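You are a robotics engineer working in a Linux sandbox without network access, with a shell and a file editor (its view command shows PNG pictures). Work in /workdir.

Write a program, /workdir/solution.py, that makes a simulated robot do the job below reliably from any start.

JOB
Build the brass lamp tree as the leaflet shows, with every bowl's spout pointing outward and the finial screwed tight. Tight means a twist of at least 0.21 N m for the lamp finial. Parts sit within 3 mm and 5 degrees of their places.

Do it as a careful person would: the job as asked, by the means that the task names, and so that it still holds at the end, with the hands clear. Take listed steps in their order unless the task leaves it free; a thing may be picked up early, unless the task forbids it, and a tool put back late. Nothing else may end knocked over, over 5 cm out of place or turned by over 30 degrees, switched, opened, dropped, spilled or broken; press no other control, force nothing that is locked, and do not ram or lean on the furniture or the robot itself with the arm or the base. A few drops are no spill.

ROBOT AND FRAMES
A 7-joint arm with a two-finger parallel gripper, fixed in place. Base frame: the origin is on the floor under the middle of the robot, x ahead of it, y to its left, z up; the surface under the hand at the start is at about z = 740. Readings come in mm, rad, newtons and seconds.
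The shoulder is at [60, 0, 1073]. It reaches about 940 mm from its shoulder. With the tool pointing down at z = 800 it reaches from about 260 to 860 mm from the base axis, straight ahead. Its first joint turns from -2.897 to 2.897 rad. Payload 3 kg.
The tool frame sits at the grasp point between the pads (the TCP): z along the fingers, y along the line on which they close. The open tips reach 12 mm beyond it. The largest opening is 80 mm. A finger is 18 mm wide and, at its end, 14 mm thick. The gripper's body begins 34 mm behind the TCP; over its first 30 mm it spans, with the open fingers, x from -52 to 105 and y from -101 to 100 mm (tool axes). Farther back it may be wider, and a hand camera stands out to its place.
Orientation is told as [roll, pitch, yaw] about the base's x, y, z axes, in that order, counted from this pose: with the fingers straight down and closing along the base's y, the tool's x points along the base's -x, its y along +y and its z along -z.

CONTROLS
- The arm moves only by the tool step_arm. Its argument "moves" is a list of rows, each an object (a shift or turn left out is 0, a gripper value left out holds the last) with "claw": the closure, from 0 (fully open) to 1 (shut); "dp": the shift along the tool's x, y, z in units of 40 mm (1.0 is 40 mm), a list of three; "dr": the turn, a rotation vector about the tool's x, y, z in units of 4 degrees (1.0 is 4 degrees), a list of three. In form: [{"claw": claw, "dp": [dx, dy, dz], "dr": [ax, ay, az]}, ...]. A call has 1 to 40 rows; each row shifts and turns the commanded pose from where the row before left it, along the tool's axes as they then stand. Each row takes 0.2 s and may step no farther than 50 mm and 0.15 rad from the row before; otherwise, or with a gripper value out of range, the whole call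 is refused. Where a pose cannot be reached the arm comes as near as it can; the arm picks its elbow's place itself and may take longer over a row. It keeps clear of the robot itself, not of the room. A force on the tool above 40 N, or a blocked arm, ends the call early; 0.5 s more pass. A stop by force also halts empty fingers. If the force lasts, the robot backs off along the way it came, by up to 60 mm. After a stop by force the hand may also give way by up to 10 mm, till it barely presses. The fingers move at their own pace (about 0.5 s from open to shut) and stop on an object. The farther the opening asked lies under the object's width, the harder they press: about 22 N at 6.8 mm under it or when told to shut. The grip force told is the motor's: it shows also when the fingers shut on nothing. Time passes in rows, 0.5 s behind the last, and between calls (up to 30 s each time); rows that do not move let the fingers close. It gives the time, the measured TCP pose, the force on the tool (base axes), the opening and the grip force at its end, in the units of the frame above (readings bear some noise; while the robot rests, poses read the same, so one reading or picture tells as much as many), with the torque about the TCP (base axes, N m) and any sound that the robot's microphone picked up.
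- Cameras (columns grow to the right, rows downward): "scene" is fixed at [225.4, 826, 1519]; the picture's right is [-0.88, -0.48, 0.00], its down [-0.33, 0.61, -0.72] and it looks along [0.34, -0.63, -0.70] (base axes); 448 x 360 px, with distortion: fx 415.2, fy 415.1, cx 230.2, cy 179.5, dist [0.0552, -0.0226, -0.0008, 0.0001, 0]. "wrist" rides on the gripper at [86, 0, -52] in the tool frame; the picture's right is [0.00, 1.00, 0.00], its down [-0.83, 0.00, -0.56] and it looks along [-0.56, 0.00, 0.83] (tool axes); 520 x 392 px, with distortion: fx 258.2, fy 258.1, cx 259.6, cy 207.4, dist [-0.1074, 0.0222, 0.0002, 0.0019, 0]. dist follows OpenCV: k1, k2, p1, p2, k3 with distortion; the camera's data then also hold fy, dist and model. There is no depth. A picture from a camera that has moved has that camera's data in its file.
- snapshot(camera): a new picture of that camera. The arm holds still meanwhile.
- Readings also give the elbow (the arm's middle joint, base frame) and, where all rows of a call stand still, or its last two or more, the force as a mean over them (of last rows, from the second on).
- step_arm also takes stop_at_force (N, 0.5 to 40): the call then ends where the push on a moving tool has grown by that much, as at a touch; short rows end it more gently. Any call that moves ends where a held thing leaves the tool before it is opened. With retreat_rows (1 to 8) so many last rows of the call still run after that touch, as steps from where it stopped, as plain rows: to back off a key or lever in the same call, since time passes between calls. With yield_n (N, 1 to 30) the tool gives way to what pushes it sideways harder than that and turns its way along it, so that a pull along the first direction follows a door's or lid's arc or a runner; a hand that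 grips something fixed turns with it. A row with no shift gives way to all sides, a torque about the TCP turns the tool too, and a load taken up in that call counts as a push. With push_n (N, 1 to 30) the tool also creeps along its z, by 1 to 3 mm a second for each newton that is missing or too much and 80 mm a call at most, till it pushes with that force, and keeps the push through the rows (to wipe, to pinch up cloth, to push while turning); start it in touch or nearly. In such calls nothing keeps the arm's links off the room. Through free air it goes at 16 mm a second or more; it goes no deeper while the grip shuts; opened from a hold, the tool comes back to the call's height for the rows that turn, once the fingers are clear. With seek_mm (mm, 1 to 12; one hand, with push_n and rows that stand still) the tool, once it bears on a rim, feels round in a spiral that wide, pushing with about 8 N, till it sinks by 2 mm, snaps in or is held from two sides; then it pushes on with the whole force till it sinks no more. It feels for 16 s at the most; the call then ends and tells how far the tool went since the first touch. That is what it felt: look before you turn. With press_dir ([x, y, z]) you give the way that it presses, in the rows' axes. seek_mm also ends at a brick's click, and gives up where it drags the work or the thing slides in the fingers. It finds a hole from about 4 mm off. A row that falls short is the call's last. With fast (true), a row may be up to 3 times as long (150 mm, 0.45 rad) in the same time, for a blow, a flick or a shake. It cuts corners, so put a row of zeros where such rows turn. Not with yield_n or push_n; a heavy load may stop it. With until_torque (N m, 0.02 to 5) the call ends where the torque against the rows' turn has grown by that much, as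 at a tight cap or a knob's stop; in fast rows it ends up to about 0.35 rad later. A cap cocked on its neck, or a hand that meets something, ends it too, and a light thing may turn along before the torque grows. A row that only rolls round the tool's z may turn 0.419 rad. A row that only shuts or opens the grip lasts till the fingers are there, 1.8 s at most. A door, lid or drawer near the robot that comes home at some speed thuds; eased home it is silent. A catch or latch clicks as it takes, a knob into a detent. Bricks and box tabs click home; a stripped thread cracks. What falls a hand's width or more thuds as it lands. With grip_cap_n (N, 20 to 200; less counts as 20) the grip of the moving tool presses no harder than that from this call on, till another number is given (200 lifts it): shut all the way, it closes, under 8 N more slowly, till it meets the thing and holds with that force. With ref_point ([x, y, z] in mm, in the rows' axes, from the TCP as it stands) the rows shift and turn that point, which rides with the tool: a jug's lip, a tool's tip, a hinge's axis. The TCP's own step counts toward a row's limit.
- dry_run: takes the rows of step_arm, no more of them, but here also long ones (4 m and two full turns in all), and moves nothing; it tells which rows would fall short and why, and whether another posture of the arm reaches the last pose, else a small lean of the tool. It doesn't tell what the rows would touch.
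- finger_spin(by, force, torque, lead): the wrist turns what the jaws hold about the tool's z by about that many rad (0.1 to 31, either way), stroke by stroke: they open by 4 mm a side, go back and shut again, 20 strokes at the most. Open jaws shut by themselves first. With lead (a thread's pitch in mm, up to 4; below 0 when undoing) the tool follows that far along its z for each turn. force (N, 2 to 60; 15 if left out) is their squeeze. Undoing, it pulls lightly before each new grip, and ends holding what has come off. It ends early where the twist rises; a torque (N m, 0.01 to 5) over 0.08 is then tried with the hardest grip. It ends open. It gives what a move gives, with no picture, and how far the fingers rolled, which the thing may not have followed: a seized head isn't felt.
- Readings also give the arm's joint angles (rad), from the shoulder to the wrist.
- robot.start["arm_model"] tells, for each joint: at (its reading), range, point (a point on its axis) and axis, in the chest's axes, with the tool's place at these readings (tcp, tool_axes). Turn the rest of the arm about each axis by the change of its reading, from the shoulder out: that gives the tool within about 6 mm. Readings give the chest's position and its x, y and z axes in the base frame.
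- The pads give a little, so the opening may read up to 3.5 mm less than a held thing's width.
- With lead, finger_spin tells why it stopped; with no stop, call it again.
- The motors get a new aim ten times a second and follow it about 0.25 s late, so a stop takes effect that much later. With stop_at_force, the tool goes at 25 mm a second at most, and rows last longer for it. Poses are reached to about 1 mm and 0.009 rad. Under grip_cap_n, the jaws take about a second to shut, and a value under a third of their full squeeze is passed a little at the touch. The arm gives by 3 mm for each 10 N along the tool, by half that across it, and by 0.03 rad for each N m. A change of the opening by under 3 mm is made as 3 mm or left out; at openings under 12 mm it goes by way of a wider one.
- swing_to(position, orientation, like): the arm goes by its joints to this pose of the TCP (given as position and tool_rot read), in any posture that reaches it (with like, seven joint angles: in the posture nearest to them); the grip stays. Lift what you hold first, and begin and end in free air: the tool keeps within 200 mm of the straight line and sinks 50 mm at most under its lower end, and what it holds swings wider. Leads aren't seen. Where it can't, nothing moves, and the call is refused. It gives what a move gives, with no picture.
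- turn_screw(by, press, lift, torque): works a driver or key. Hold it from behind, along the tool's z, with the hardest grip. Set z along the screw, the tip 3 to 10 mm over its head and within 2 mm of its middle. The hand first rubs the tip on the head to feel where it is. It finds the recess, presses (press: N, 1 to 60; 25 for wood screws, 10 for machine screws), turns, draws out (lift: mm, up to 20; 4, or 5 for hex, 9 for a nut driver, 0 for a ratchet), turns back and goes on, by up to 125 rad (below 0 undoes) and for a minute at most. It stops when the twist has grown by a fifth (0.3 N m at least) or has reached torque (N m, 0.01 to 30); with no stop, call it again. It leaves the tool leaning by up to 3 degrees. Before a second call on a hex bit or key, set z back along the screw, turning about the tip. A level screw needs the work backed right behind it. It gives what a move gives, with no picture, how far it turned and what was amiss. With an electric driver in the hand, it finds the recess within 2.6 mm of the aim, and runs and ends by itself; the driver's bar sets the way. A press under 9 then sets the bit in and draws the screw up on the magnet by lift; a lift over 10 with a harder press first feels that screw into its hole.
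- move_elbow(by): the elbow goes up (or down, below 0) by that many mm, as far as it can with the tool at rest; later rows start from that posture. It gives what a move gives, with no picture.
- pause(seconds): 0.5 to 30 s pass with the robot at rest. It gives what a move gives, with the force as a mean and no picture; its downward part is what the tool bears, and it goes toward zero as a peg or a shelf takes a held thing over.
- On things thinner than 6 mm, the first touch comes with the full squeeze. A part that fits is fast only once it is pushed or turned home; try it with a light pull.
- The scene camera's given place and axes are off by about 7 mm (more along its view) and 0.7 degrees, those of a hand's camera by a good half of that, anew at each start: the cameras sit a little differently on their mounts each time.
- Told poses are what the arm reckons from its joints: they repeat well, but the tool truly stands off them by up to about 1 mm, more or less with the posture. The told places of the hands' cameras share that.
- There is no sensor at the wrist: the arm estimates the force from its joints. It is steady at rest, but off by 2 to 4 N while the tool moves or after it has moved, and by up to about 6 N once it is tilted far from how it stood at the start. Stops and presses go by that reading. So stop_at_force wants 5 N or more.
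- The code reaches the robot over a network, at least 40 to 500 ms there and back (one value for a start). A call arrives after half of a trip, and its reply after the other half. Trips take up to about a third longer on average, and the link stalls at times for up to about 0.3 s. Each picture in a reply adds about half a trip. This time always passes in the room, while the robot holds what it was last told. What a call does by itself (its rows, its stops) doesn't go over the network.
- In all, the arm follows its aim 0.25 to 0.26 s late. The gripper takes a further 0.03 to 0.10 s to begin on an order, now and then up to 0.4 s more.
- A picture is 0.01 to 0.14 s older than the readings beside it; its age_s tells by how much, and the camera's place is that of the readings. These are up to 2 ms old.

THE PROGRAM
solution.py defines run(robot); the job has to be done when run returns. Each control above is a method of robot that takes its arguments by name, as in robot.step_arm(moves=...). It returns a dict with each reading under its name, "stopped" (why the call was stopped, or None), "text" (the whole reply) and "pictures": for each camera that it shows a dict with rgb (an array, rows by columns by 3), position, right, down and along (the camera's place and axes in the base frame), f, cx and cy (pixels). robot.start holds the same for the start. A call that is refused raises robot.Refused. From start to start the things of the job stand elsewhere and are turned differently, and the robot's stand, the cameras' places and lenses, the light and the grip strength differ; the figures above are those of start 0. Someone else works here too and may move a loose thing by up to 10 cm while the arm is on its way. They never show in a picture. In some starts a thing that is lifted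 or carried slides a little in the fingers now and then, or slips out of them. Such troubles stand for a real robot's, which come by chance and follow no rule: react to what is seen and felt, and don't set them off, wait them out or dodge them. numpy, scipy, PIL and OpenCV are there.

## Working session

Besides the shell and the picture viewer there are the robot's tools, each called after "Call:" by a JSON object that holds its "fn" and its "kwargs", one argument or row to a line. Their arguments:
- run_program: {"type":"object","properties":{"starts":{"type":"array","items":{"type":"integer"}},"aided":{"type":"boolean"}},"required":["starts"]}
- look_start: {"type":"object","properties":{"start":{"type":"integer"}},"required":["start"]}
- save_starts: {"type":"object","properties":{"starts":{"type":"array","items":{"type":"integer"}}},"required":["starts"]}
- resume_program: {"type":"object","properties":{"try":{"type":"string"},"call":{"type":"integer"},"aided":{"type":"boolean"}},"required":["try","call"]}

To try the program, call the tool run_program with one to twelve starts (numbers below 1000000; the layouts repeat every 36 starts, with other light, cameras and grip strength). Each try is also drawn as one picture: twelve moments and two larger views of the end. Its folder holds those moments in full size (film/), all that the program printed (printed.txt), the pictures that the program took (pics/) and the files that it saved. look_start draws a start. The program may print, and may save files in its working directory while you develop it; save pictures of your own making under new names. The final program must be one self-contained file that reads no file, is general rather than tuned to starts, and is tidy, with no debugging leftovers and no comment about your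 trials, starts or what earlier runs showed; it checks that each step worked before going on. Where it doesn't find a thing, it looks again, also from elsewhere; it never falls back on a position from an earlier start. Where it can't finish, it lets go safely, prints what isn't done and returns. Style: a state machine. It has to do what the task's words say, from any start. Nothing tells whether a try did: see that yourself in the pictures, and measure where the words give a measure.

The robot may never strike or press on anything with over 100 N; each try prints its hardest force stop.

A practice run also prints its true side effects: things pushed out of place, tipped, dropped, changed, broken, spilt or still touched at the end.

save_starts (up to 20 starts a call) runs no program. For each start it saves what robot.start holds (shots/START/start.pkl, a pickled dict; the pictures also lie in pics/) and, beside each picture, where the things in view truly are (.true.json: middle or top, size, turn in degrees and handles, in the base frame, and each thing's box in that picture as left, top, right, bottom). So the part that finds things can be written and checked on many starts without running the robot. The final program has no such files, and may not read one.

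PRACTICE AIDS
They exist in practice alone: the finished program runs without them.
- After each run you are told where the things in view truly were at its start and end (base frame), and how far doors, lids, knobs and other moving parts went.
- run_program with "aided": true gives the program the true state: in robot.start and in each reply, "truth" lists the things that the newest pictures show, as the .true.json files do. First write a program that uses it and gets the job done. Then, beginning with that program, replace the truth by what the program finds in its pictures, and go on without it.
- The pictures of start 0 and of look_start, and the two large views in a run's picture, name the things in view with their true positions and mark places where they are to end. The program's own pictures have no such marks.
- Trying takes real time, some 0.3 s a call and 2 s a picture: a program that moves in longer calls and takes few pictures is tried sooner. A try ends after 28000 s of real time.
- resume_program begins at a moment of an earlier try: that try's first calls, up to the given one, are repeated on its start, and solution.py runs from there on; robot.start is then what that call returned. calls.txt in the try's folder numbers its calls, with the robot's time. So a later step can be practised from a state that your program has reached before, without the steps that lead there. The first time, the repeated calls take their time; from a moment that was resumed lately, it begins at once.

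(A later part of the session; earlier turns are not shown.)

```bash
cd /workdir && cat src/80_builder.py
```

```text
# --------------------------------------------------------------------------
# The job, as a state machine. Each state is a method that returns the next state.
# --------------------------------------------------------------------------
SURVEY = [(450, 0, 80), (450, -45, 80), (760, -39, 70), (760, -13, 70), (760, 13, 70), (760, 39, 70), (450, 45, 80)]
SEEN = 0.33                 # the least support of a fit that counts
SPOUT_ERROR = 2.5 * DEG     # a bowl that is turned by more than this is put right
TIGHT = 0.3                 # N m, with a margin over the 0.21 asked for


class GiveUp(Exception):
    """A step has failed too often."""


class Builder:
    def __init__(self, robot):
        self.arm, self.scene = Arm(robot), Scene()
        self.pilot = Pilot(self.arm, self.scene)
        self.planner = Planner(self.pilot)
        camera = robot.start['pictures']['scene']
        watched = camera['position'] + camera['along'] * (self.scene.table - camera['position'][2]) / camera['along'][2]
        self.ahead = heading(watched - self.arm.joints.shoulder)
        self.tries = collections.Counter()
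        self.finger_views, self.views = [], []      # the latter: the newest pictures of the table
        self.searched = []                          # spots in them that have had a close look
        self.roomy = set()                          # parts that the lamp will not hem in
        self.inspected = self.tight = False
        self.move = self.place = None
        self.slide = self.held_width = 0.0

    def run(self):
        state = self.calibrate
        try:
            while state:
                try:
                    state = state()
                except (Trouble, self.arm.robot.Refused) as trouble:
                    self.count('getting on after "%s"' % trouble, 8)
                    state = self.recover
        except GiveUp as reason:
            self.give_up(reason)

    def count(self, step, most):
        """Counts the tries at a step since the lamp last grew."""
        key = step, len(self.scene.built)
        self.tries[key] += 1
        if self.tries[key] > most:
            raise GiveUp(step)
        return self.tries[key]

    def over_table(self, reach, bearing):
        return self.arm.joints.shoulder * [1, 1, 0] + level(self.ahead + bearing) * reach + EZ * self.scene.table

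    # ---- finding things

    def calibrate(self):
        arm = self.arm
        self.scene.furnish()
        self.pilot.go(shifted(arm.aim, EZ * max(self.scene.table + 305 - arm.aim[2, 3], 0)), step=30, rest=0)
        self.pilot.reach_pose(hand(self.over_table(330, 0) + 270 * EZ, self.ahead + np.pi, 20 * DEG))
        self.finger_views = []
        for width in (15, 45, WIDEST):
            arm.grip(width)
            self.finger_views.insert(0, arm.look())
        calibrate(arm.lens, self.finger_views, reaches=(20, 16, 12, 8, 6, 4, 3, 2, 1.5))
        return self.survey

    def survey(self):
        """Looks over the whole table, each time from other places."""
        scene, again = self.scene, self.count('finding all parts', 7) - 1
        self.views, self.searched = [], []
        self.arm.grip(WIDEST)
        for reach, bearing, slope in SURVEY:
            bearing = (bearing + (0, 12, -12)[again % 3]) * DEG
            target = self.over_table(reach - 50 * (again % 2), bearing)
            with contextlib.suppress(Unreachable):
                self.pilot.reach_pose(looking(target, 410, self.ahead + bearing + np.pi, slope * DEG))
                self.views.append(self.arm.look())
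        if scene.foot is None or not is_there(scene, self.views, scene.foot):
            find_furniture(scene, self.views)
            return self.sight_foot
        if again and scene.built:
            near = []
            for _ in range(4):
                near.append(self.pilot.view_of(scene.foot.frame[:3, 3], (300, 340), (40, 48, 56), near, scene.built + [scene.foot]))
            self.views += near
        scene.loose = [part for part in scene.loose if is_there(scene, self.views, part)]
        self.inspected = False
        return self.examine

    def sight_foot(self):
        """Finds the foot exactly, and the turn of its square rod."""
        scene, views = self.scene, []
        for _ in range(3):
            views.append(self.pilot.view_of(apply(scene.foot.frame, 140 * EZ), (170, 200), (42, 35, 50), views, [scene.foot]))
        foot = fit(FOOT_SHAPE, scene.foot.frame, views, (3, 3, 2, 0.05, 0.05, 0.05))[0]
        foot, support = best_fit(ROD_SHAPE, [foot @ spin(angle * DEG) for angle in range(0, 90, 6)], views,
                                 (0.5, 0.5, 0.1, 0.02, 0.02, 5), (3, 2, 1.5))
        if support < SEEN:
            scene.foot = None
            raise Trouble('the rod is not where the foot is')
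        foot = calibrate(self.arm.lens, self.finger_views, views, pose(foot[:3, 3]) @ spin(heading(foot[:3, 0])))
        scene.boards = [shifted(board, EZ * (foot[2, 3] + BOARD_THICKNESS - board[2, 3])) for board in scene.boards]
        scene.foot, scene.table = Part(FOOT, foot), foot[2, 3]
        scene.furnish()
        return self.examine

    def examine(self):
        """Takes a close look at the nearest thing that is not yet known."""
        scene = self.scene
        wanted = [kind for kind in KINDS if len(scene.all_of(kind)) < kind.count]
        found = sightings(scene, self.views, wanted, self.searched)
        scene.unknown = [Obstacle.solid(pose([*spot[:2], scene.ground(spot, 20)]), (-25, -25, 0), (25, 25, 50), 2, 10)
                         for spot, _ in found]
        if not found:
            return self.survey if wanted and self.tries['finding all parts', len(scene.built)] < 3 else self.choose
        spot, kinds = min(found, key=lambda sighting: np.linalg.norm(sighting[0] - self.arm.tool[:3, 3]))
        distances = (210, 260) if isinstance(kinds[0], Cross) else (150, 190, 240)
        self.searched.append(spot)
        self.arm.grip(WIDEST)
        views = [self.pilot.view_of(spot, distances, (75, 85, 62, 50))]
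        for slopes in (45, 55, 38, 70), (38, 45, 55, 70):
            views.append(self.pilot.view_of(spot, distances, slopes, views))
            part, sure = identify(scene, views, spot, kinds)
            if sure:
                break
        if part:
            scene.loose.append(part)
        return self.examine

    def lose(self, part, view):
        """A part is not where it was thought to be: the search begins with this view."""
        self.count('keeping track of the ' + part.kind.name, 8)
        self.scene.forget(part)
        self.views, self.searched = [view], []
        return self.examine

    # ---- bringing a part to its place

    def choose(self):
        scene, kind = self.scene, self.scene.next_kind()
        if kind in (STEM, FINIAL, None) and not self.inspected and (kind or self.tight):
            return self.inspect
        if kind is None:
            return self.finish if self.tight else self.screw
        if not scene.built:
            for part in sorted(scene.loose, key=lambda part: np.linalg.norm(part.middle - scene.foot.middle)):
                if part.kind is not WIDE and part not in self.roomy:
                    self.move = self.planner.clearing(part) if self.tries['moving parts aside', 0] < 10 else None
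                    if self.move:
                        self.count('moving parts aside', 10)
                        return self.pick
                    self.roomy.add(part)
        parts = sorted((part for part in scene.loose if part.kind is kind), key=lambda part: -tilt(part.frame))
        if not parts:
            return self.survey
        self.count('mounting the ' + kind.name, 12)
        self.move = next(filter(None, map(self.planner.next_move, parts)), None)
        if not self.move:
            scene.loose = [part for part in scene.loose if part not in parts]
            raise Trouble('there is no way to take the ' + kind.name)
        return self.pick

    def pick(self):
        """Looks at the part once more from just above, and closes the fingers on it."""
        arm, pilot, scene, part, hold = self.arm, self.pilot, self.scene, self.move.part, self.move.hold
        tool = part.frame @ hold.tool
        out = way_out(tool)
        arm.grip(pilot.opening(sweep([tool], out * APPROACH)[0], hold.width, part))
        pilot.reach_pose(shifted(tool, out * APPROACH))
        view = arm.look()
        seen = settle(scene, part.kind, part.frame, [view], (2, 2, 0.3, 2, 2, 4), without=[part])
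        shift = seen.middle - part.middle
        if seen.support < SEEN or np.linalg.norm(shift) > 4 or part.kind.turned_by(seen.frame, part.frame) > 12 * DEG:
            return self.lose(part, view)
        part.frame = seen.frame
        if any(np.linalg.norm(spot - part.middle) < 130 for spot, _ in sightings(scene, [view], [BRASS, COPPER], self.searched)):
            self.count('getting a clear view of the table', 6)
            return self.survey
        tool = shifted(tool, shift * [1, 1, 0])
        pilot.go(shifted(tool, out * 28), step=15, rest=0)
        arm.home_in(shifted(tool, out * 28))
        if not arm.line(shifted(arm.aim, -out * 28), step=7, stop_at_force=14) and gap(arm.tool, tool)[0] > 3:
            pilot.go(shifted(tool, out * APPROACH))
            return self.lose(part, arm.look())
        arm.grip(0)
        if not max(hold.width - 14, 3) < arm.width < hold.width + 5:
            arm.grip(view.width)
            pilot.go(shifted(tool, out * APPROACH))
            return self.lose(part, arm.look())
        pilot.held, pilot.grip, self.held_width = part, inverse(arm.tool) @ part.frame, arm.width
        if part in scene.built:
            return self.turn_bowl
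        scene.forget(part)
        pilot.go(shifted(arm.aim, out * (APPROACH + 10)), step=12)
        self.feel(arm.look())
        return self.carry

    def feel(self, view):
        """Finds how the part sits between the fingers."""
        kind, axes = self.pilot.held.kind, view.tool[:3, :3]
        guess, spread = view.tool @ self.pilot.grip, (3, 1, 3, 5, 10, 5)
        frame, before = fit(kind.shape, guess, [view], (0.1, 0.1, 0.1, 0.1, 0.1, 0.1), (1.5,))
        moved, support = fit(kind.shape, guess, [view], spread, (8, 6, 4, 3, 2, 1.5), axes=axes)
        if support < 0.5:
            guesses = [view.tool @ pose((x, 0, z)) @ spin(pitch * DEG, EY) @ self.pilot.grip
                       for x, z, pitch in itertools.product((-6, 0, 6), (-3, 3, 9), (-20, 0, 20))]
            guesses += [view.tool @ spin(twist * DEG) @ self.pilot.grip for twist in (-45, -30, -15, 15, 30, 45)]
            moved, support = max((moved, support), best_fit(kind.shape, guesses, [view], spread, (10, 8, 6, 4, 3, 2, 1.5), (), axes),
                                 key=lambda result: result[1])
        if isinstance(kind, Bowl):
            moved, support = aim_spout(kind, moved, [view], (2, 2, 2, 5, 5, 5), (), 20)
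        if support < SEEN:
            raise Trouble('the %s is not to be seen in the fingers' % kind.name)
        self.pilot.grip = inverse(view.tool) @ (moved if support > before + 0.03 else frame)

    def carry(self):
        """Takes the part to the best of its places for the way it sits in the fingers."""
        pilot, part = self.pilot, self.pilot.held
        hold = Grasp(inverse(pilot.grip), self.arm.width + 1, 0)
        spots = self.scene.free_spots(part, pilot.joints.shoulder)
        for places in [self.move.places] + [self.planner.table_places(part, spot, part.frame) for spot in spots]:
            if places:
                cost, slides = self.planner.placing(part, places, [hold], self.scene.built)
                if np.isfinite(cost.min()):
                    self.place, self.slide = places[cost.argmin()], slides.flat[cost.argmin()]
                    pilot.reach_pose(self.tool_at(self.place.entry + (25 if self.place.base else APPROACH)))
                    return self.aim
        raise Trouble('there is no place for the ' + part.kind.name)

    def tool_at(self, height):
        """The tool's pose with the held part so high over its place."""
        return shifted(self.place.frame, height * EZ) @ inverse(self.pilot.grip)

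    def aim(self):
        """Looks at the part and at what is to take it, from where the part does not hide that."""
        arm, pilot, place, kind = self.arm, self.pilot, self.place, self.pilot.held.kind
        self.count('aiming the ' + kind.name, 14)
        if place.base:
            mouth = apply(place.frame, place.entry * EZ) + circle(3.5, 0, 6)
            tools = [self.tool_at(place.entry + 25) @ pose((x, y, 0)) for x, y in ((0, 0), (-15, 0), (15, 0), (0, 18), (0, -18), (-28, 0))]
            shown = [tool for tool in tools if self.would_show(tool, mouth) and pilot.path_is_clear(tool[None])]
            pilot.go((shown or tools)[0], step=12)
        view, grip = arm.look(), pilot.grip
        self.feel(view)
        if gap(grip, pilot.grip)[0] > 2.5 or gap(grip, pilot.grip)[1] > 4 * DEG:
            return self.carry
        if place.base:
            others = self.scene.drawn([place.base]) + [(kind.shape, view.tool @ pilot.grip)]
            if place.base.kind is FOOT:
                base, support = fit(ROD_SHAPE, place.base.frame, [view], (1, 1, 0.3, 0.02, 0.02, 0.02), (5, 4, 3, 2, 1.5), others)
                base = base if support > SEEN else place.base.frame
                support = max(support, fit(FOOT_SHAPE, base, [view], (2, 2, 1, 0.3, 0.3, 0.02), others=others)[1])
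            else:
                base, support = fit(place.base.kind.shape, place.base.frame, [view], (1.5, 1.5, 0.5, 1, 1, 3), (8, 6, 4, 3, 2, 1.5), others)
            self.support = support
            self.place = place._replace(frame=base @ inverse(place.base.frame) @ place.frame)
        return self.lower

    def would_show(self, tool, points):
        """Whether the camera would see these points past the fingers and the held part."""
        view = copy.copy(self.finger_views[0])
        view.tool, view.fingers = tool, finger_shape(self.arm.width)[0]
        view.mask_fingers()
        return view.read(view.free([(self.pilot.held.kind.shape, tool @ self.pilot.grip)]), view.project(points)[0]).all()

    def lower(self):
        """Lowers the part by feel. One that catches is lifted and aimed again, and later made to seek its way in."""
        arm, place, kind = self.arm, self.place, self.pilot.held.kind
        over = place.entry + 5
        if not arm.home_in(self.tool_at(over)):
            raise Trouble('the arm was stopped on its way')
        arm.line(shifted(arm.aim, EZ * (self.slide - over)), step=6, stop_at_force=8 if place.entry < 15 else 14)
        if self.dropped():
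            raise Trouble('the %s has slipped out' % kind.name)
        if place.base and self.short_by() > max(3, place.entry - 27):
            if self.count('putting in the ' + kind.name, 6) > 1:
                arm.seek(3)
                arm.line(shifted(arm.aim, EZ * (self.slide - self.short_by())), step=4, stop_at_force=14, yield_n=4)
            if self.short_by() > max(3, place.entry - 27):
                self.pilot.go(shifted(arm.aim, EZ * (place.entry + 15 - self.short_by())), step=10)
                self.place = min(self.move.places, key=lambda other: sum(gap(other.frame, place.frame)))
                return self.aim
        return self.release

    def short_by(self):
        return (self.arm.tool @ self.pilot.grip - self.place.frame)[2, 3]

    def dropped(self):
        return self.arm.width < max(self.held_width - 14, 2)

    def turn_bowl(self):
        """Turns the held bowl in its ring until the spout points outward."""
        arm, pilot, bowl = self.arm, self.pilot, self.pilot.held
        view = arm.look()
        self.feel(view)
        bowl.frame = view.tool @ pilot.grip
        self.place = self.scene.seat_of(bowl)
        error = wrap(heading(self.place.frame[:3, 0]) - heading(bowl.frame[:3, 0]))
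        pilot.go(turned(arm.aim, error * EZ, bowl.frame[:3, 3]), step=8, about=pilot.grip[:3, 3])
        self.scene.forget(bowl)
        return self.release

    def release(self):
        arm, pilot, part = self.arm, self.pilot, self.pilot.held
        out = way_out(arm.aim) * APPROACH
        arm.grip(pilot.opening(sweep([arm.aim], out)[0], arm.width + 2, part))
        pilot.held, part.frame = None, self.place.frame
        (self.scene.built if self.place.base else self.scene.loose).append(part)
        self.inspected = False
        pilot.go(shifted(arm.aim, out), step=10)
        return self.check

    def check(self):
        """Looks whether the part has come to rest as it should."""
        scene, part, view = self.scene, self.move.part, self.arm.look()
        if not self.place.base:
            self.roomy.discard(part)
            seen = settle(scene, part.kind, part.frame, [view], (2, 2, 0.3, 2, 2, 4), without=[part])
            if seen.support < 0.5 or np.linalg.norm(seen.middle - part.middle) > 4 or np.abs(part.kind.tilts - tilt(seen.frame)).min() > 0.1:
                return self.lose(part, view)
            part.frame = seen.frame
            return self.choose
        views = [view]
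        while not self.is_seated(part, views):
            if len(views) == 3:
                return self.lose(part, views[-1])
            views.append(self.pilot.view_of(part.middle, (170, 210), (55, 45, 65, 35), views, [part]))
        return self.put_right(part) or self.choose

    def is_seated(self, part, views):
        """Fits a part of the lamp to the views, and tells whether it is down in its seat."""
        scene, kind = self.scene, part.kind
        if isinstance(kind, Bowl):
            cross = scene.all_of(kind.cross)[0]
            frame, support = fit(cross.kind.shape, cross.frame, views, (1, 1, 0.5, 1, 1, 3), (8, 6, 4, 3, 2, 1.5), scene.drawn([cross]))
            cross.frame = frame if support > SEEN else cross.frame
        seen = settle(scene, kind, part.frame, views, (2, 2, 2, 3, 3, 5), without=[part])
        if seen.support < SEEN and isinstance(kind, Bowl):
            seen = settle(scene, kind, part.frame, views, (2, 2, 2, 3, 3, 5), 180, [part])
        off = seen.frame[:3, 3] - scene.seat_of(part).frame[:3, 3] + EZ * (kind is FINIAL and self.tight) * (kind.seat - FINIAL_HOME)
        seated = seen.support > SEEN and np.linalg.norm(off) < 3.5 and abs(seen.frame[2, 2]) > np.cos(6 * DEG)
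        if seated and kind.symmetry:
            part.frame = seen.frame
        return seated

    def put_right(self, part):
        """The state that turns a bowl whose spout is askew; None if there is no need."""
        if isinstance(part.kind, Bowl):
            error = abs(wrap(heading(part.frame[:3, 0]) - heading(self.scene.seat_of(part).frame[:3, 0])))
            tries = self.tries['turning a spout outward', len(self.scene.built)]
            if error > SPOUT_ERROR + 0.4 * DEG * tries:
                self.count('turning a spout outward', 8)
                self.move = self.planner.turning(part)
                if not self.move:
                    raise Trouble('there is no way to turn a bowl')
                return self.pick
        return None

    # ---- finishing

    def inspect(self):
        """Looks over the whole lamp before the next part covers some of it, and at the end."""
        scene, views = self.scene, []
        self.count('inspecting the lamp', 10)
        self.arm.grip(WIDEST)
        top = apply(scene.foot.frame, EZ * (scene.built[-1].frame[2, 3] - scene.table - 20))
        for _ in range(2):
            views.append(self.pilot.view_of(top, (230, 260), (78, 70, 85), views, scene.built + [scene.foot]))
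        for part in [part for part in scene.built if isinstance(part.kind, Bowl)]:
            if not self.is_seated(part, views) or self.spout_error(part) > SPOUT_ERROR + 1 * DEG:
                near = []
                for _ in range(2):
                    near.append(self.pilot.view_of(part.middle, (150, 190), (65, 55, 75, 45), near, [part]))
                if not self.is_seated(part, near):
                    return self.lose(part, near[0])
                state = self.put_right(part)
                if state:
                    return state
        self.inspected = True
        return self.choose

    def spout_error(self, bowl):
        return abs(wrap(heading(bowl.frame[:3, 0]) - heading(self.scene.seat_of(bowl).frame[:3, 0])))

    def screw(self):
        """Takes the finial from above and spins it down until it is tight."""
        arm, pilot, scene, finial = self.arm, self.pilot, self.scene, self.scene.all_of(FINIAL)[0]
        self.count('screwing down the finial', 4)
        tools = np.array([hand(apply(scene.foot.frame, EZ * (FINIAL.seat + 23)), side * DEG) for side in range(0, 360, 10)])
        angles, cost = pilot.postures(tools, scene.obstacles([finial]), APPROACH * EZ)
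        best = np.argmin(cost + np.abs(angles[:, 6] - arm.joints.middle_roll))
        arm.grip(46)
        pilot.reach(shifted(tools[best], APPROACH * EZ), angles[best])
        view = arm.look()
        guesses = [scene.foot.frame @ pose(EZ * height) for height in (FINIAL_HOME, FINIAL.seat - 3, FINIAL.seat)]
        frame, support = best_fit(FINIAL.shape, guesses, [view], (1, 1, 2, 0.1, 0.1, 0.1), (5, 4, 3, 2, 1.5), scene.drawn([finial]))
        if support < SEEN:
            return self.lose(finial, view)
        tool = pose(apply(frame, 23 * EZ), tools[best][:3, :3])
        arm.home_in(shifted(tool, 25 * EZ))
        pilot.go(shifted(arm.aim, -25 * EZ), step=7, stop_at_force=14)
        for _ in range(4):
            reply = arm.spin(30, TIGHT)
            self.reply = reply
            if 'torque' in reply['text'] or 'twist' in reply['text']:
                self.tight = True
                break
        arm.grip(46)
        pilot.go(shifted(arm.aim, APPROACH * EZ), step=10)
        self.inspected = False
        return self.choose

    def finish(self):
        self.pilot.reach_pose(hand(self.over_table(350, 0) + 320 * EZ, self.ahead + np.pi))
        print('The lamp tree is built and its finial is tight.')

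    # ---- troubles

    def recover(self):
        """Sets down what is held, gets the hand into free air, and takes stock."""
        arm, pilot = self.arm, self.pilot
        if pilot.held in self.scene.built:
            arm.grip(arm.width + 10)
        elif pilot.held and not self.dropped():
            if self.count('setting down the ' + pilot.held.kind.name, 6) % 3:
                self.rise()
                self.move = self.move._replace(places=[])
                return self.carry
            self.let_go()
        pilot.held = None
        self.rise()
        return self.survey if self.finger_views else self.calibrate

    def rise(self):
        """Goes up as far as nothing known is in the way."""
        path = sweep([self.arm.aim], EZ * 60, 10)[0]
        near = self.scene.lamp() + self.scene.furniture
        if self.arm.aim[2, 3] < self.scene.table + 280 and np.isfinite(crowding(near, path[None, 2:], hand_boxes(self.arm.width), -2)[0]):
            self.arm.line(path[-1], step=12, stop_at_force=20)

    def let_go(self):
        """Lowers the held part until it touches, and opens the fingers."""
        arm = self.arm
        arm.line(shifted(arm.aim, EZ * (self.scene.table + 12 - arm.aim[2, 3])), step=6, stop_at_force=8)
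        arm.grip(arm.width + 12)
        self.pilot.held = None

    def give_up(self, reason):
        with contextlib.suppress(Trouble, self.arm.robot.Refused):
            if self.pilot.held and not self.dropped():
                self.let_go()
            self.rise()
        missing = [(kind.count - sum(part.kind is kind for part in self.scene.built), kind.name) for kind in KINDS]
        print('Not finished: gave up %s.' % reason)
        print('Not mounted:', ', '.join('%d x %s' % item for item in missing if item[0]) or 'nothing')
        if not self.tight:
            print('The finial is not screwed tight.')


def run(robot):
    Builder(robot).run()
```

```bash
cd /workdir && cat src/30_vision.py src/50_arm.py
```

```text
# --------------------------------------------------------------------------
# Pictures of the hand's camera, and fitting shapes to the edges in them.
# --------------------------------------------------------------------------
CAMERA_IN_TOOL = pose((86.45, 0, -52), turn(-34.2 * DEG * EY) @ turn(90 * DEG * EZ))
OPPONENT_COLOURS = np.array([[0.3, 0, 1], [0.4, 1, -1], [0.3, -1, 0]], np.float32)
TINTS = {       # as lines in the plane of log(red / green) and log(green / blue), which shadows leave alone
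    'cloth': [(-0.35, -0.28), (-0.12, -0.09)],
    'grey': [(0, 0), (0.04, 0.05)],
    'wood': [(0.14, 0.2), (0.19, 0.36), (0.27, 0.36)],
    'brass': [(0.1, 0.42), (0.32, 0.6), (0.5, 1.0), (0.6, 1.6)],
    'copper': [(0.3, 0.15), (0.68, 0.42), (1.5, 0.6)]}


@functools.cache
def tint_tables():
    """For each tint, how much the points of that plane belong to it; in steps of 0.01 from -0.6."""
    plane = np.moveaxis(np.mgrid[:256, :256], 0, -1) / 100 - 0.6
    lines = [np.vstack([np.linspace(a, b, 40) for a, b in zip(line, line[1:])]) for line in TINTS.values()]
    away = np.array([np.linalg.norm(plane[:, :, None] - line, axis=-1).min(-1) for line in lines])
    shares = np.exp((away.min(0) - away) / 0.02)
    return dict(zip(TINTS, (shares / shares.sum(0) * np.exp(-(away / 0.25) ** 4)).astype(np.float32)))


def painted(size, patches, ground=0.0):
    """An image of convex patches, given as corners and a value."""
    image = np.full(tuple(size)[::-1], ground, np.float32)
    for corners, value in patches:
        cv2.fillConvexPoly(image, np.round(corners * 16).astype(np.int32), float(value), shift=4)
    return image


class Lens:
    """Straightens a camera's pictures, and knows how the camera really sits on its mount."""
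    BORDER = np.array([40, 29])

    def __init__(self, picture):
        rows, columns = picture['rgb'].shape[:2]
        self.size = np.array([columns, rows]) + 2 * self.BORDER
        self.focus, self.centre = picture['f'], self.BORDER + [picture['cx'], picture['cy']]
        bent = np.array([[picture['f'], 0, picture['cx']], [0, picture['fy'], picture['cy']], [0, 0, 1]])
        self.matrix = np.array([[self.focus, 0, self.centre[0]], [0, self.focus, self.centre[1]], [0, 0, 1]])
        self.maps = cv2.initUndistortRectifyMap(bent, np.array(picture['dist'], float), None, self.matrix,
                                                tuple(self.size.tolist()), cv2.CV_32FC1)
        self.covered = (self.maps[0] > 2) & (self.maps[0] < columns - 3) & (self.maps[1] > 2) & (self.maps[1] < rows - 3)
        self.covered[[0, -1]] = self.covered[:, [0, -1]] = False
        self.mount, self.white = np.eye(4), np.zeros(2)


class View:
    def __init__(self, lens, picture, tool, width):
        self.lens, self.width = lens, width
        axes = np.array([picture['right'], picture['down'], picture['along']]).T
        self.tool = pose(tool[:3, 3], Rotation.from_matrix(axes).as_matrix() @ CAMERA_IN_TOOL[:3, :3].T)
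        self.rgb = cv2.remap(picture['rgb'].astype(np.float32), *lens.maps, cv2.INTER_CUBIC,
                             borderMode=cv2.BORDER_REPLICATE).clip(0, 255)
        self.colour = cv2.GaussianBlur(self.rgb @ OPPONENT_COLOURS, (0, 0), 0.6)
        self.fingers, self.finger_edges = finger_shape(width)
        self.mask_fingers()

    @property
    def camera(self):
        return self.tool @ CAMERA_IN_TOOL @ self.lens.mount

    @property
    def steepness(self):
        """For each pixel, the sine of the angle by which it looks down."""
        rows, columns = (np.mgrid[:self.lens.size[1], :self.lens.size[0]] - self.lens.centre[::-1, None, None]) / self.lens.focus
        right, down, along = -self.camera[2, :3]
        return np.maximum((right * columns + down * rows + along) / np.sqrt(columns ** 2 + rows ** 2 + 1), 0).astype(np.float32)

    @property
    def chroma(self):
        return -np.diff(np.log(cv2.GaussianBlur(self.rgb, (0, 0), 0.7) + 8))

    def tints(self):
        red, green = np.moveaxis(np.round((self.chroma - self.lens.white + 0.6) * 100).clip(0, 255).astype(int), -1, 0)
        return {name: table[red, green] for name, table in tint_tables().items()}

    def mask_fingers(self):
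        fingers = cv2.dilate(self.silhouette(self.fingers, self.tool), np.ones((5, 5), np.uint8))
        self.usable = self.lens.covered & (fingers == 0)

    def project(self, points):
        """Pixels and depths of points of the base frame."""
        seen = apply(inverse(self.camera), points)
        depth = np.maximum(seen[..., 2], 5)
        return seen[..., :2] / depth[..., None] * self.lens.focus + self.lens.centre, depth

    def read(self, image, pixels):
        """Values of an image at pixels; those outside get the value at the border."""
        column, row = np.moveaxis(np.round(pixels).clip(0, self.lens.size - 1).astype(int), -1, 0)
        return image[row, column]

    def hulls(self, shape, frame):
        """For each convex piece in front of the camera: its outline's corners and its depth."""
        pixels, depth = self.project(apply(frame, shape.points))
        for piece in shape.pieces:
            if depth[piece].min() > 5:
                yield cv2.convexHull(pixels[piece].astype(np.float32))[:, 0], depth[piece].mean()

    def silhouette(self, shape, frame):
        return painted(self.lens.size, [(corners, 1) for corners, _ in self.hulls(shape, frame)])

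    def free(self, things, margin=2):
        """The pixels that neither the fingers nor these (shape, pose) pairs take up."""
        taken = painted(self.lens.size, [(corners, 1) for thing in things for corners, _ in self.hulls(*thing)])
        return self.usable & (cv2.dilate(taken, np.ones((2 * margin + 1,) * 2, np.uint8)) == 0)

    def depths(self, things):
        """Rough depth picture of (shape, pose) pairs."""
        hulls = sorted((hull for thing in things for hull in self.hulls(*thing)), key=lambda hull: -hull[1])
        return cv2.erode(painted(self.lens.size, hulls, 1e4), np.ones((3, 3), np.uint8))

    def outline(self, shape, frame, others=None):
        """Points along the shape's visible edges, in its own frame, with their normals in the picture."""
        pixels, depth = self.project(apply(frame, shape.points))
        loops = [piece[cv2.convexHull(pixels[piece].astype(np.float32), returnPoints=False)[:, 0]]
                 for piece in shape.pieces if depth[piece].min() > 5]
        on_hull = sum(map(len, loops))
        lines = [shape.points[np.r_[loop, loop[0]]] for loop in loops] + shape.marks(apply(inverse(frame), self.camera[:3, 3]))
        if not lines:
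            return np.zeros((0, 3)), np.zeros((0, 2))
        starts, ends = np.concatenate([line[:-1] for line in lines]), np.concatenate([line[1:] for line in lines])
        steps = self.project(apply(frame, ends))[0] - self.project(apply(frame, starts))[0]
        lengths = np.linalg.norm(steps, axis=1).clip(1e-6, 900)
        run = np.cumsum(lengths)
        stops = np.arange(1.2, run[-1], 2.5)
        side = np.searchsorted(run, stops)
        back = ((run[side] - stops) / lengths[side])[:, None]
        own = starts[side] * back + ends[side] * (1 - back)
        normals = unit(steps[side])[:, ::-1] * [1, -1]
        pixels, depth = self.project(apply(frame, own))
        past_fingers = np.abs(apply(inverse(self.tool) @ frame, own)[:, 1]) < (self.width / 2 + 1.5 if shape.pieces else np.inf)
        visible = self.read(self.usable, pixels) | (past_fingers & self.read(self.lens.covered, pixels))
        if loops:
            nearest = self.read(self.depths([(shape, frame)]), pixels + 2.6 * normals * (side < on_hull)[:, None])
            visible &= nearest > np.where(side < on_hull, 5e3, depth - 22)
        if others is not None:
            visible &= self.read(others, pixels) > depth - 3
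        return own[visible], normals[visible]

    def edges(self, pixels, normals, reach):
        """The best edge along each normal within about reach pixels, and how sharp it is (0 to 1)."""
        steps = np.arange(-np.ceil(reach * 2) - 2, np.ceil(reach * 2) + 3) / 2
        lines = pixels[:, None] + steps[:, None] * normals[:, None]
        aside = (normals[:, ::-1] * [1, -1])[:, None]
        profile = sum(cv2.remap(self.colour, (lines + k * aside).astype(np.float32), None, cv2.INTER_CUBIC)
                      for k in (-1, 0, 1)) / 3
        slope = np.linalg.norm(profile[:, 2:] - profile[:, :-2], axis=2)
        before, here, after, steps = slope[:, :-2], slope[:, 1:-1], slope[:, 2:], steps[2:-2]
        sharp = (here / (here + 8)) ** 2 * ((here >= before) & (here > after))
        best = np.arange(len(pixels)), (sharp * np.exp(-(steps / reach) ** 2)).argmax(1)
        before, here, after = before[best], here[best], after[best]
        offset = steps[best[1]] + np.clip((after - before) / np.maximum(2 * here - before - after, 1e-6), -1, 1) / 4
        return offset, sharp[best]

    def measure(self, shape, frame, reach, others=None):
        """Edge points in the base frame, how far off the picture shows them (pixels), their weights,
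        and how many pixels they move along their normals for a mm along each base axis."""
        own, normals = self.outline(shape, frame, others)
        points = apply(frame, own)
        if not len(points):
            return points, np.zeros(0), np.zeros(0), points
        pixels, depth = self.project(points)
        offset, weight = self.edges(pixels, normals, reach)
        outward = ((pixels - self.lens.centre) * normals).sum(1)
        rate = np.c_[normals * self.lens.focus, -outward] / depth[:, None] @ self.camera[:3, :3].T
        return points, offset, weight, rate


def robust_step(slopes, offsets, weights, reach, trust, strayed):
    """Least squares that outliers don't sway. Trust is the prior's information, strayed the way gone from it."""
    step, scale = np.zeros(slopes.shape[1]), max(0.4, reach / 4)
    for _ in range(8):
        weighted = slopes.T * (0.25 * weights / (scale ** 2 + (offsets - slopes @ step) ** 2))
        step = np.linalg.solve(weighted @ slopes + trust, weighted @ offsets - trust @ strayed)
    return step


def fit(shape, guess, views, spread, reaches=(6, 4, 3, 2, 1.5), others=(), axes=np.eye(3)):
    """Moves a shape onto the edges in the views. Spread tells how far the guess may be off, along (mm) and
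    about (degrees) the axes. Gives the pose and the share of the outline that the pictures bear out."""
    both = np.kron(np.eye(2), axes)
    trust = both @ np.diag((np.array(spread) * [1, 1, 1, DEG, DEG, DEG]) ** -2.0) @ both.T
    hiding = [view.depths(others) if others else None for view in views]
    frame, support = guess, 0.0
    for reach in reaches:
        found = [view.measure(shape, frame, reach, hidden) for view, hidden in zip(views, hiding)]
        points, offsets, weights, rates = map(np.concatenate, zip(*found))
        if len(points) < 20:
            return frame, 0.0
        pivot = apply(frame, shape.middle)
        slopes = np.c_[rates, np.cross(points - pivot, rates)]
        strayed = np.r_[pivot - apply(guess, shape.middle), turn_vector(frame[:3, :3] @ guess[:3, :3].T)]
        step = robust_step(slopes, offsets, weights, reach, trust, strayed)
        frame = shifted(turned(frame, step[3:], pivot), step[:3])
        support = np.mean(np.minimum(weights / 0.4, 1) * np.exp(-((offsets - slopes @ step) / 0.8) ** 2))
    return frame, support


def best_fit(shape, guesses, *arguments):
    return max((fit(shape, guess, *arguments) for guess in guesses), key=lambda result: result[1])


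def calibrate(lens, finger_views, foot_views=(), foot=None, reaches=(4, 3, 2, 1.5, 1.5)):
    """Finds how the camera sits on its mount from the fingers, and from the foot, whose pose it refines."""
    trust = np.diag(np.array([5, 5, 5, DEG, DEG, DEG, 20, 20, 2, 20 * DEG]) ** -2.0)
    for reach in reaches:
        rows = []
        for view in [*finger_views, *foot_views]:
            on_foot = view in foot_views
            shape, frame = (FOOT_SHAPE, foot) if on_foot else (view.finger_edges, view.tool)
            points, offsets, weights, rates = view.measure(shape, frame, reach)
            camera = view.camera
            by_mount = -np.c_[rates @ camera[:3, :3], np.cross(points - camera[:3, 3], rates) @ camera[:3, :3]]
            by_foot = np.c_[rates, np.cross(points - frame[:3, 3], rates)[:, 2]] * on_foot
            rows.append((np.c_[by_mount, by_foot], offsets, weights))
        strayed = np.r_[lens.mount[:3, 3], turn_vector(lens.mount[:3, :3]), np.zeros(4)]
        step = robust_step(*map(np.concatenate, zip(*rows)), reach, trust, strayed)
        lens.mount = lens.mount @ pose(step[:3], turn(step[3:6]))
        if foot_views:
            foot = shifted(foot @ spin(step[9]), step[6:9])
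    for view in [*finger_views, *foot_views]:
        view.mask_fingers()
    view = finger_views[0]
    lens.white = np.median(view.chroma[(view.silhouette(view.fingers, view.tool) > 0) & lens.covered
                                       & (view.rgb.mean(2) > 90)], axis=0)
    return foot


# --------------------------------------------------------------------------
# The arm: its joints, and the calls that move it.
# --------------------------------------------------------------------------
WIDEST = 80.0


class Joints:
    """Forward and inverse kinematics, for many poses at a time."""

    def __init__(self, start):
        model = start['arm_model']
        chest = pose(start['chest position'], np.array(start['chest axes']).T)
        self.zero = np.array(model['at'])
        self.points = apply(chest, model['point'])
        self.axes = unit(np.array(model['axis']) @ chest[:3, :3].T)
        self.tool = chest @ pose(model['tcp'], Rotation.from_matrix(np.array(model['tool_axes']).T).as_matrix())
        self.low, self.high = (np.array(model['range']) + [0.08, -0.08]).T
        self.low[3] = 0.6       # keeps the elbow from stretching
        self.shoulder = self.points[0]

    def forward(self, angles):
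        """Tool poses, and each joint's point and axis."""
        frames, points, axes = np.tile(np.eye(4), (len(angles), 1, 1)), [], []
        for point, axis, change in zip(self.points, self.axes, (angles - self.zero).T):
            points.append(frames[:, :3, :3] @ point + frames[:, :3, 3])
            axes.append(frames[:, :3, :3] @ axis)
            link = np.tile(np.eye(4), (len(angles), 1, 1))
            link[:, :3, :3] = Rotation.from_rotvec(change[:, None] * axis).as_matrix()
            link[:, :3, 3] = point - link[:, :3, :3] @ point
            frames = frames @ link
        return frames @ self.tool, np.stack(points, 1), np.stack(axes, 1)

    def strain(self, angles):
        """Grows from 0 as joints near their ends, and as the elbow and the forearm roll aside."""
        room = np.minimum(angles - self.low, self.high - angles)
        return (np.maximum(1 - room / 0.45, 0) ** 2).sum(-1) + 0.25 * angles[..., 2] ** 2 + 0.1 * angles[..., 4] ** 2

    def inverse(self, goals, seeds=None, rounds=40):
        """Joint angles for tool poses, and which poses they reach. Without seeds, easy postures are sought."""
        goals = np.asarray(goals)
        angles = self.first_guess(goals) if seeds is None else np.array(seeds, float)
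        for count in range(rounds):
            tools, points, axes = self.forward(angles)
            twist = Rotation.from_matrix(goals[:, :3, :3] @ tools[:, :3, :3].transpose(0, 2, 1)).as_rotvec()
            error = np.c_[(goals - tools)[:, :3, 3] / 300, twist]
            slopes = np.concatenate([np.cross(axes, tools[:, None, :3, 3] - points) / 300, axes], 2)
            back = slopes @ np.linalg.inv(slopes.transpose(0, 2, 1) @ slopes + 2e-3 * np.eye(6))
            change = (back @ error[..., None])[..., 0]
            if seeds is None and count < rounds - 8:
                nudged = angles[:, None] + 1e-3 * np.eye(7)
                wish = -80 * (self.strain(nudged) - self.strain(angles)[:, None])[..., None]
                change += (wish - back @ (slopes.transpose(0, 2, 1) @ wish))[..., 0]
            change /= np.maximum(np.abs(change).max(1, keepdims=True) / 0.4, 1)
            angles = np.clip(angles + change, self.low, self.high)
        return angles, np.abs(error).max(1) < 2e-3

    def first_guess(self, goals):
        bearing = heading((goals[:, :3, 3] - 200 * goals[:, :3, 2] - self.shoulder).T)
        roll = wrap(bearing - heading(goals[:, :3, 1].T) + np.pi / 2 - self.middle_roll) + self.middle_roll
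        angles = np.tile([0, 0.3, 0, 1.9, 0, 0.95, 0], (len(goals), 1))
        angles[:, 0], angles[:, 6] = bearing, roll
        return angles

    @property
    def middle_roll(self):
        return (self.low[6] + self.high[6]) / 2


class Arm:
    def __init__(self, robot):
        self.robot, self.claw = robot, 0.0
        self.joints = Joints(robot.start)
        self.lens = Lens(robot.start['pictures']['wrist'])
        self.note(robot.start)

    def note(self, reply, aim=None):
        """Takes in the readings of a reply. The aim is the commanded pose, if the call ran to its end."""
        self.tool = pose(reply['position'], Rotation.from_euler('xyz', reply['tool_rot']).as_matrix() @ TOOL_DOWN)
        self.angles, self.width = np.array(reply['joint angles']), reply['grip_width']
        self.force, self.stopped, self.text = np.array(reply['wrist_force']), reply['stopped'], reply['text']
        kept = aim is not None and not self.stopped and gap(aim, self.tool)[0] < 6
        self.aim, self.settled = aim if kept else self.tool, False

    def line(self, goal, step=20.0, rest=3, about=np.zeros(3), **options):
        """Goes straight to a pose, at step mm a row. The point 'about' of the tool frame is the one to go straight."""
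        start, end = self.aim @ pose(about), goal @ pose(about)
        distance, angle = gap(start, end)
        count = int(max(distance / step, angle / min(0.12, step / 100))) + 1
        poses = [between(start, end, k / count) @ pose(-about) for k in range(count + 1)] + [goal] * rest
        rows = [inverse(a) @ b for a, b in zip(poses, poses[1:])]
        rows = [{'claw': self.claw, 'dp': (row[:3, 3] / 40).tolist(),
                 'dr': (turn_vector(row[:3, :3]) / (4 * DEG)).tolist()} for row in rows]
        for first in range(0, len(rows), 40):
            reply = self.robot.step_arm(moves=rows[first:first + 40], **options)
            self.note(reply, poses[min(first + 40, len(rows))])
            if self.stopped:
                return False
        self.settled = rest >= 3
        return True

    def home_in(self, goal):
        """Goes to a pose and takes out what friction in the joints leaves over."""
        reached = self.line(goal, step=10)
        for _ in range(3):
            distance, angle = gap(goal, self.tool)
            if not reached or distance > 6 or (distance < 0.3 and angle < 0.3 * DEG):
                break
            reached = self.line(goal @ inverse(self.tool) @ self.aim)
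        return reached

    def swing(self, goal, angles):
        orientation = Rotation.from_matrix(goal[:3, :3] @ TOOL_DOWN).as_euler('xyz')
        self.note(self.robot.swing_to(position=goal[:3, 3].tolist(), orientation=orientation.tolist(),
                                      like=angles.tolist()), goal)
        return not self.stopped

    def grip(self, width):
        claw = float(np.clip(1 - width / WIDEST, 0, 1))
        if claw != self.claw:
            self.claw = claw
            self.note(self.robot.step_arm(moves=[{'claw': claw}] * 3), self.aim)
            self.settled = True

    def seek(self, reach):
        """Presses the held part down lightly and feels round for the way in."""
        self.note(self.robot.step_arm(moves=[{'claw': self.claw}] * 5, push_n=8, seek_mm=reach,
                                      press_dir=(-self.aim[2, :3]).tolist()))

    def spin(self, angle, torque):
        reply = self.robot.finger_spin(by=angle, force=15, torque=torque, lead=1)
        self.note(reply)
        self.claw = 1 - self.width / WIDEST
        return reply

    def rest(self, seconds=0.5):
        self.note(self.robot.pause(seconds=seconds), self.aim)
        self.settled = True

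    def look(self):
        if not self.settled:
            self.rest()
        return View(self.lens, self.robot.snapshot(camera='wrist')['pictures']['wrist'], self.tool, self.width)
```

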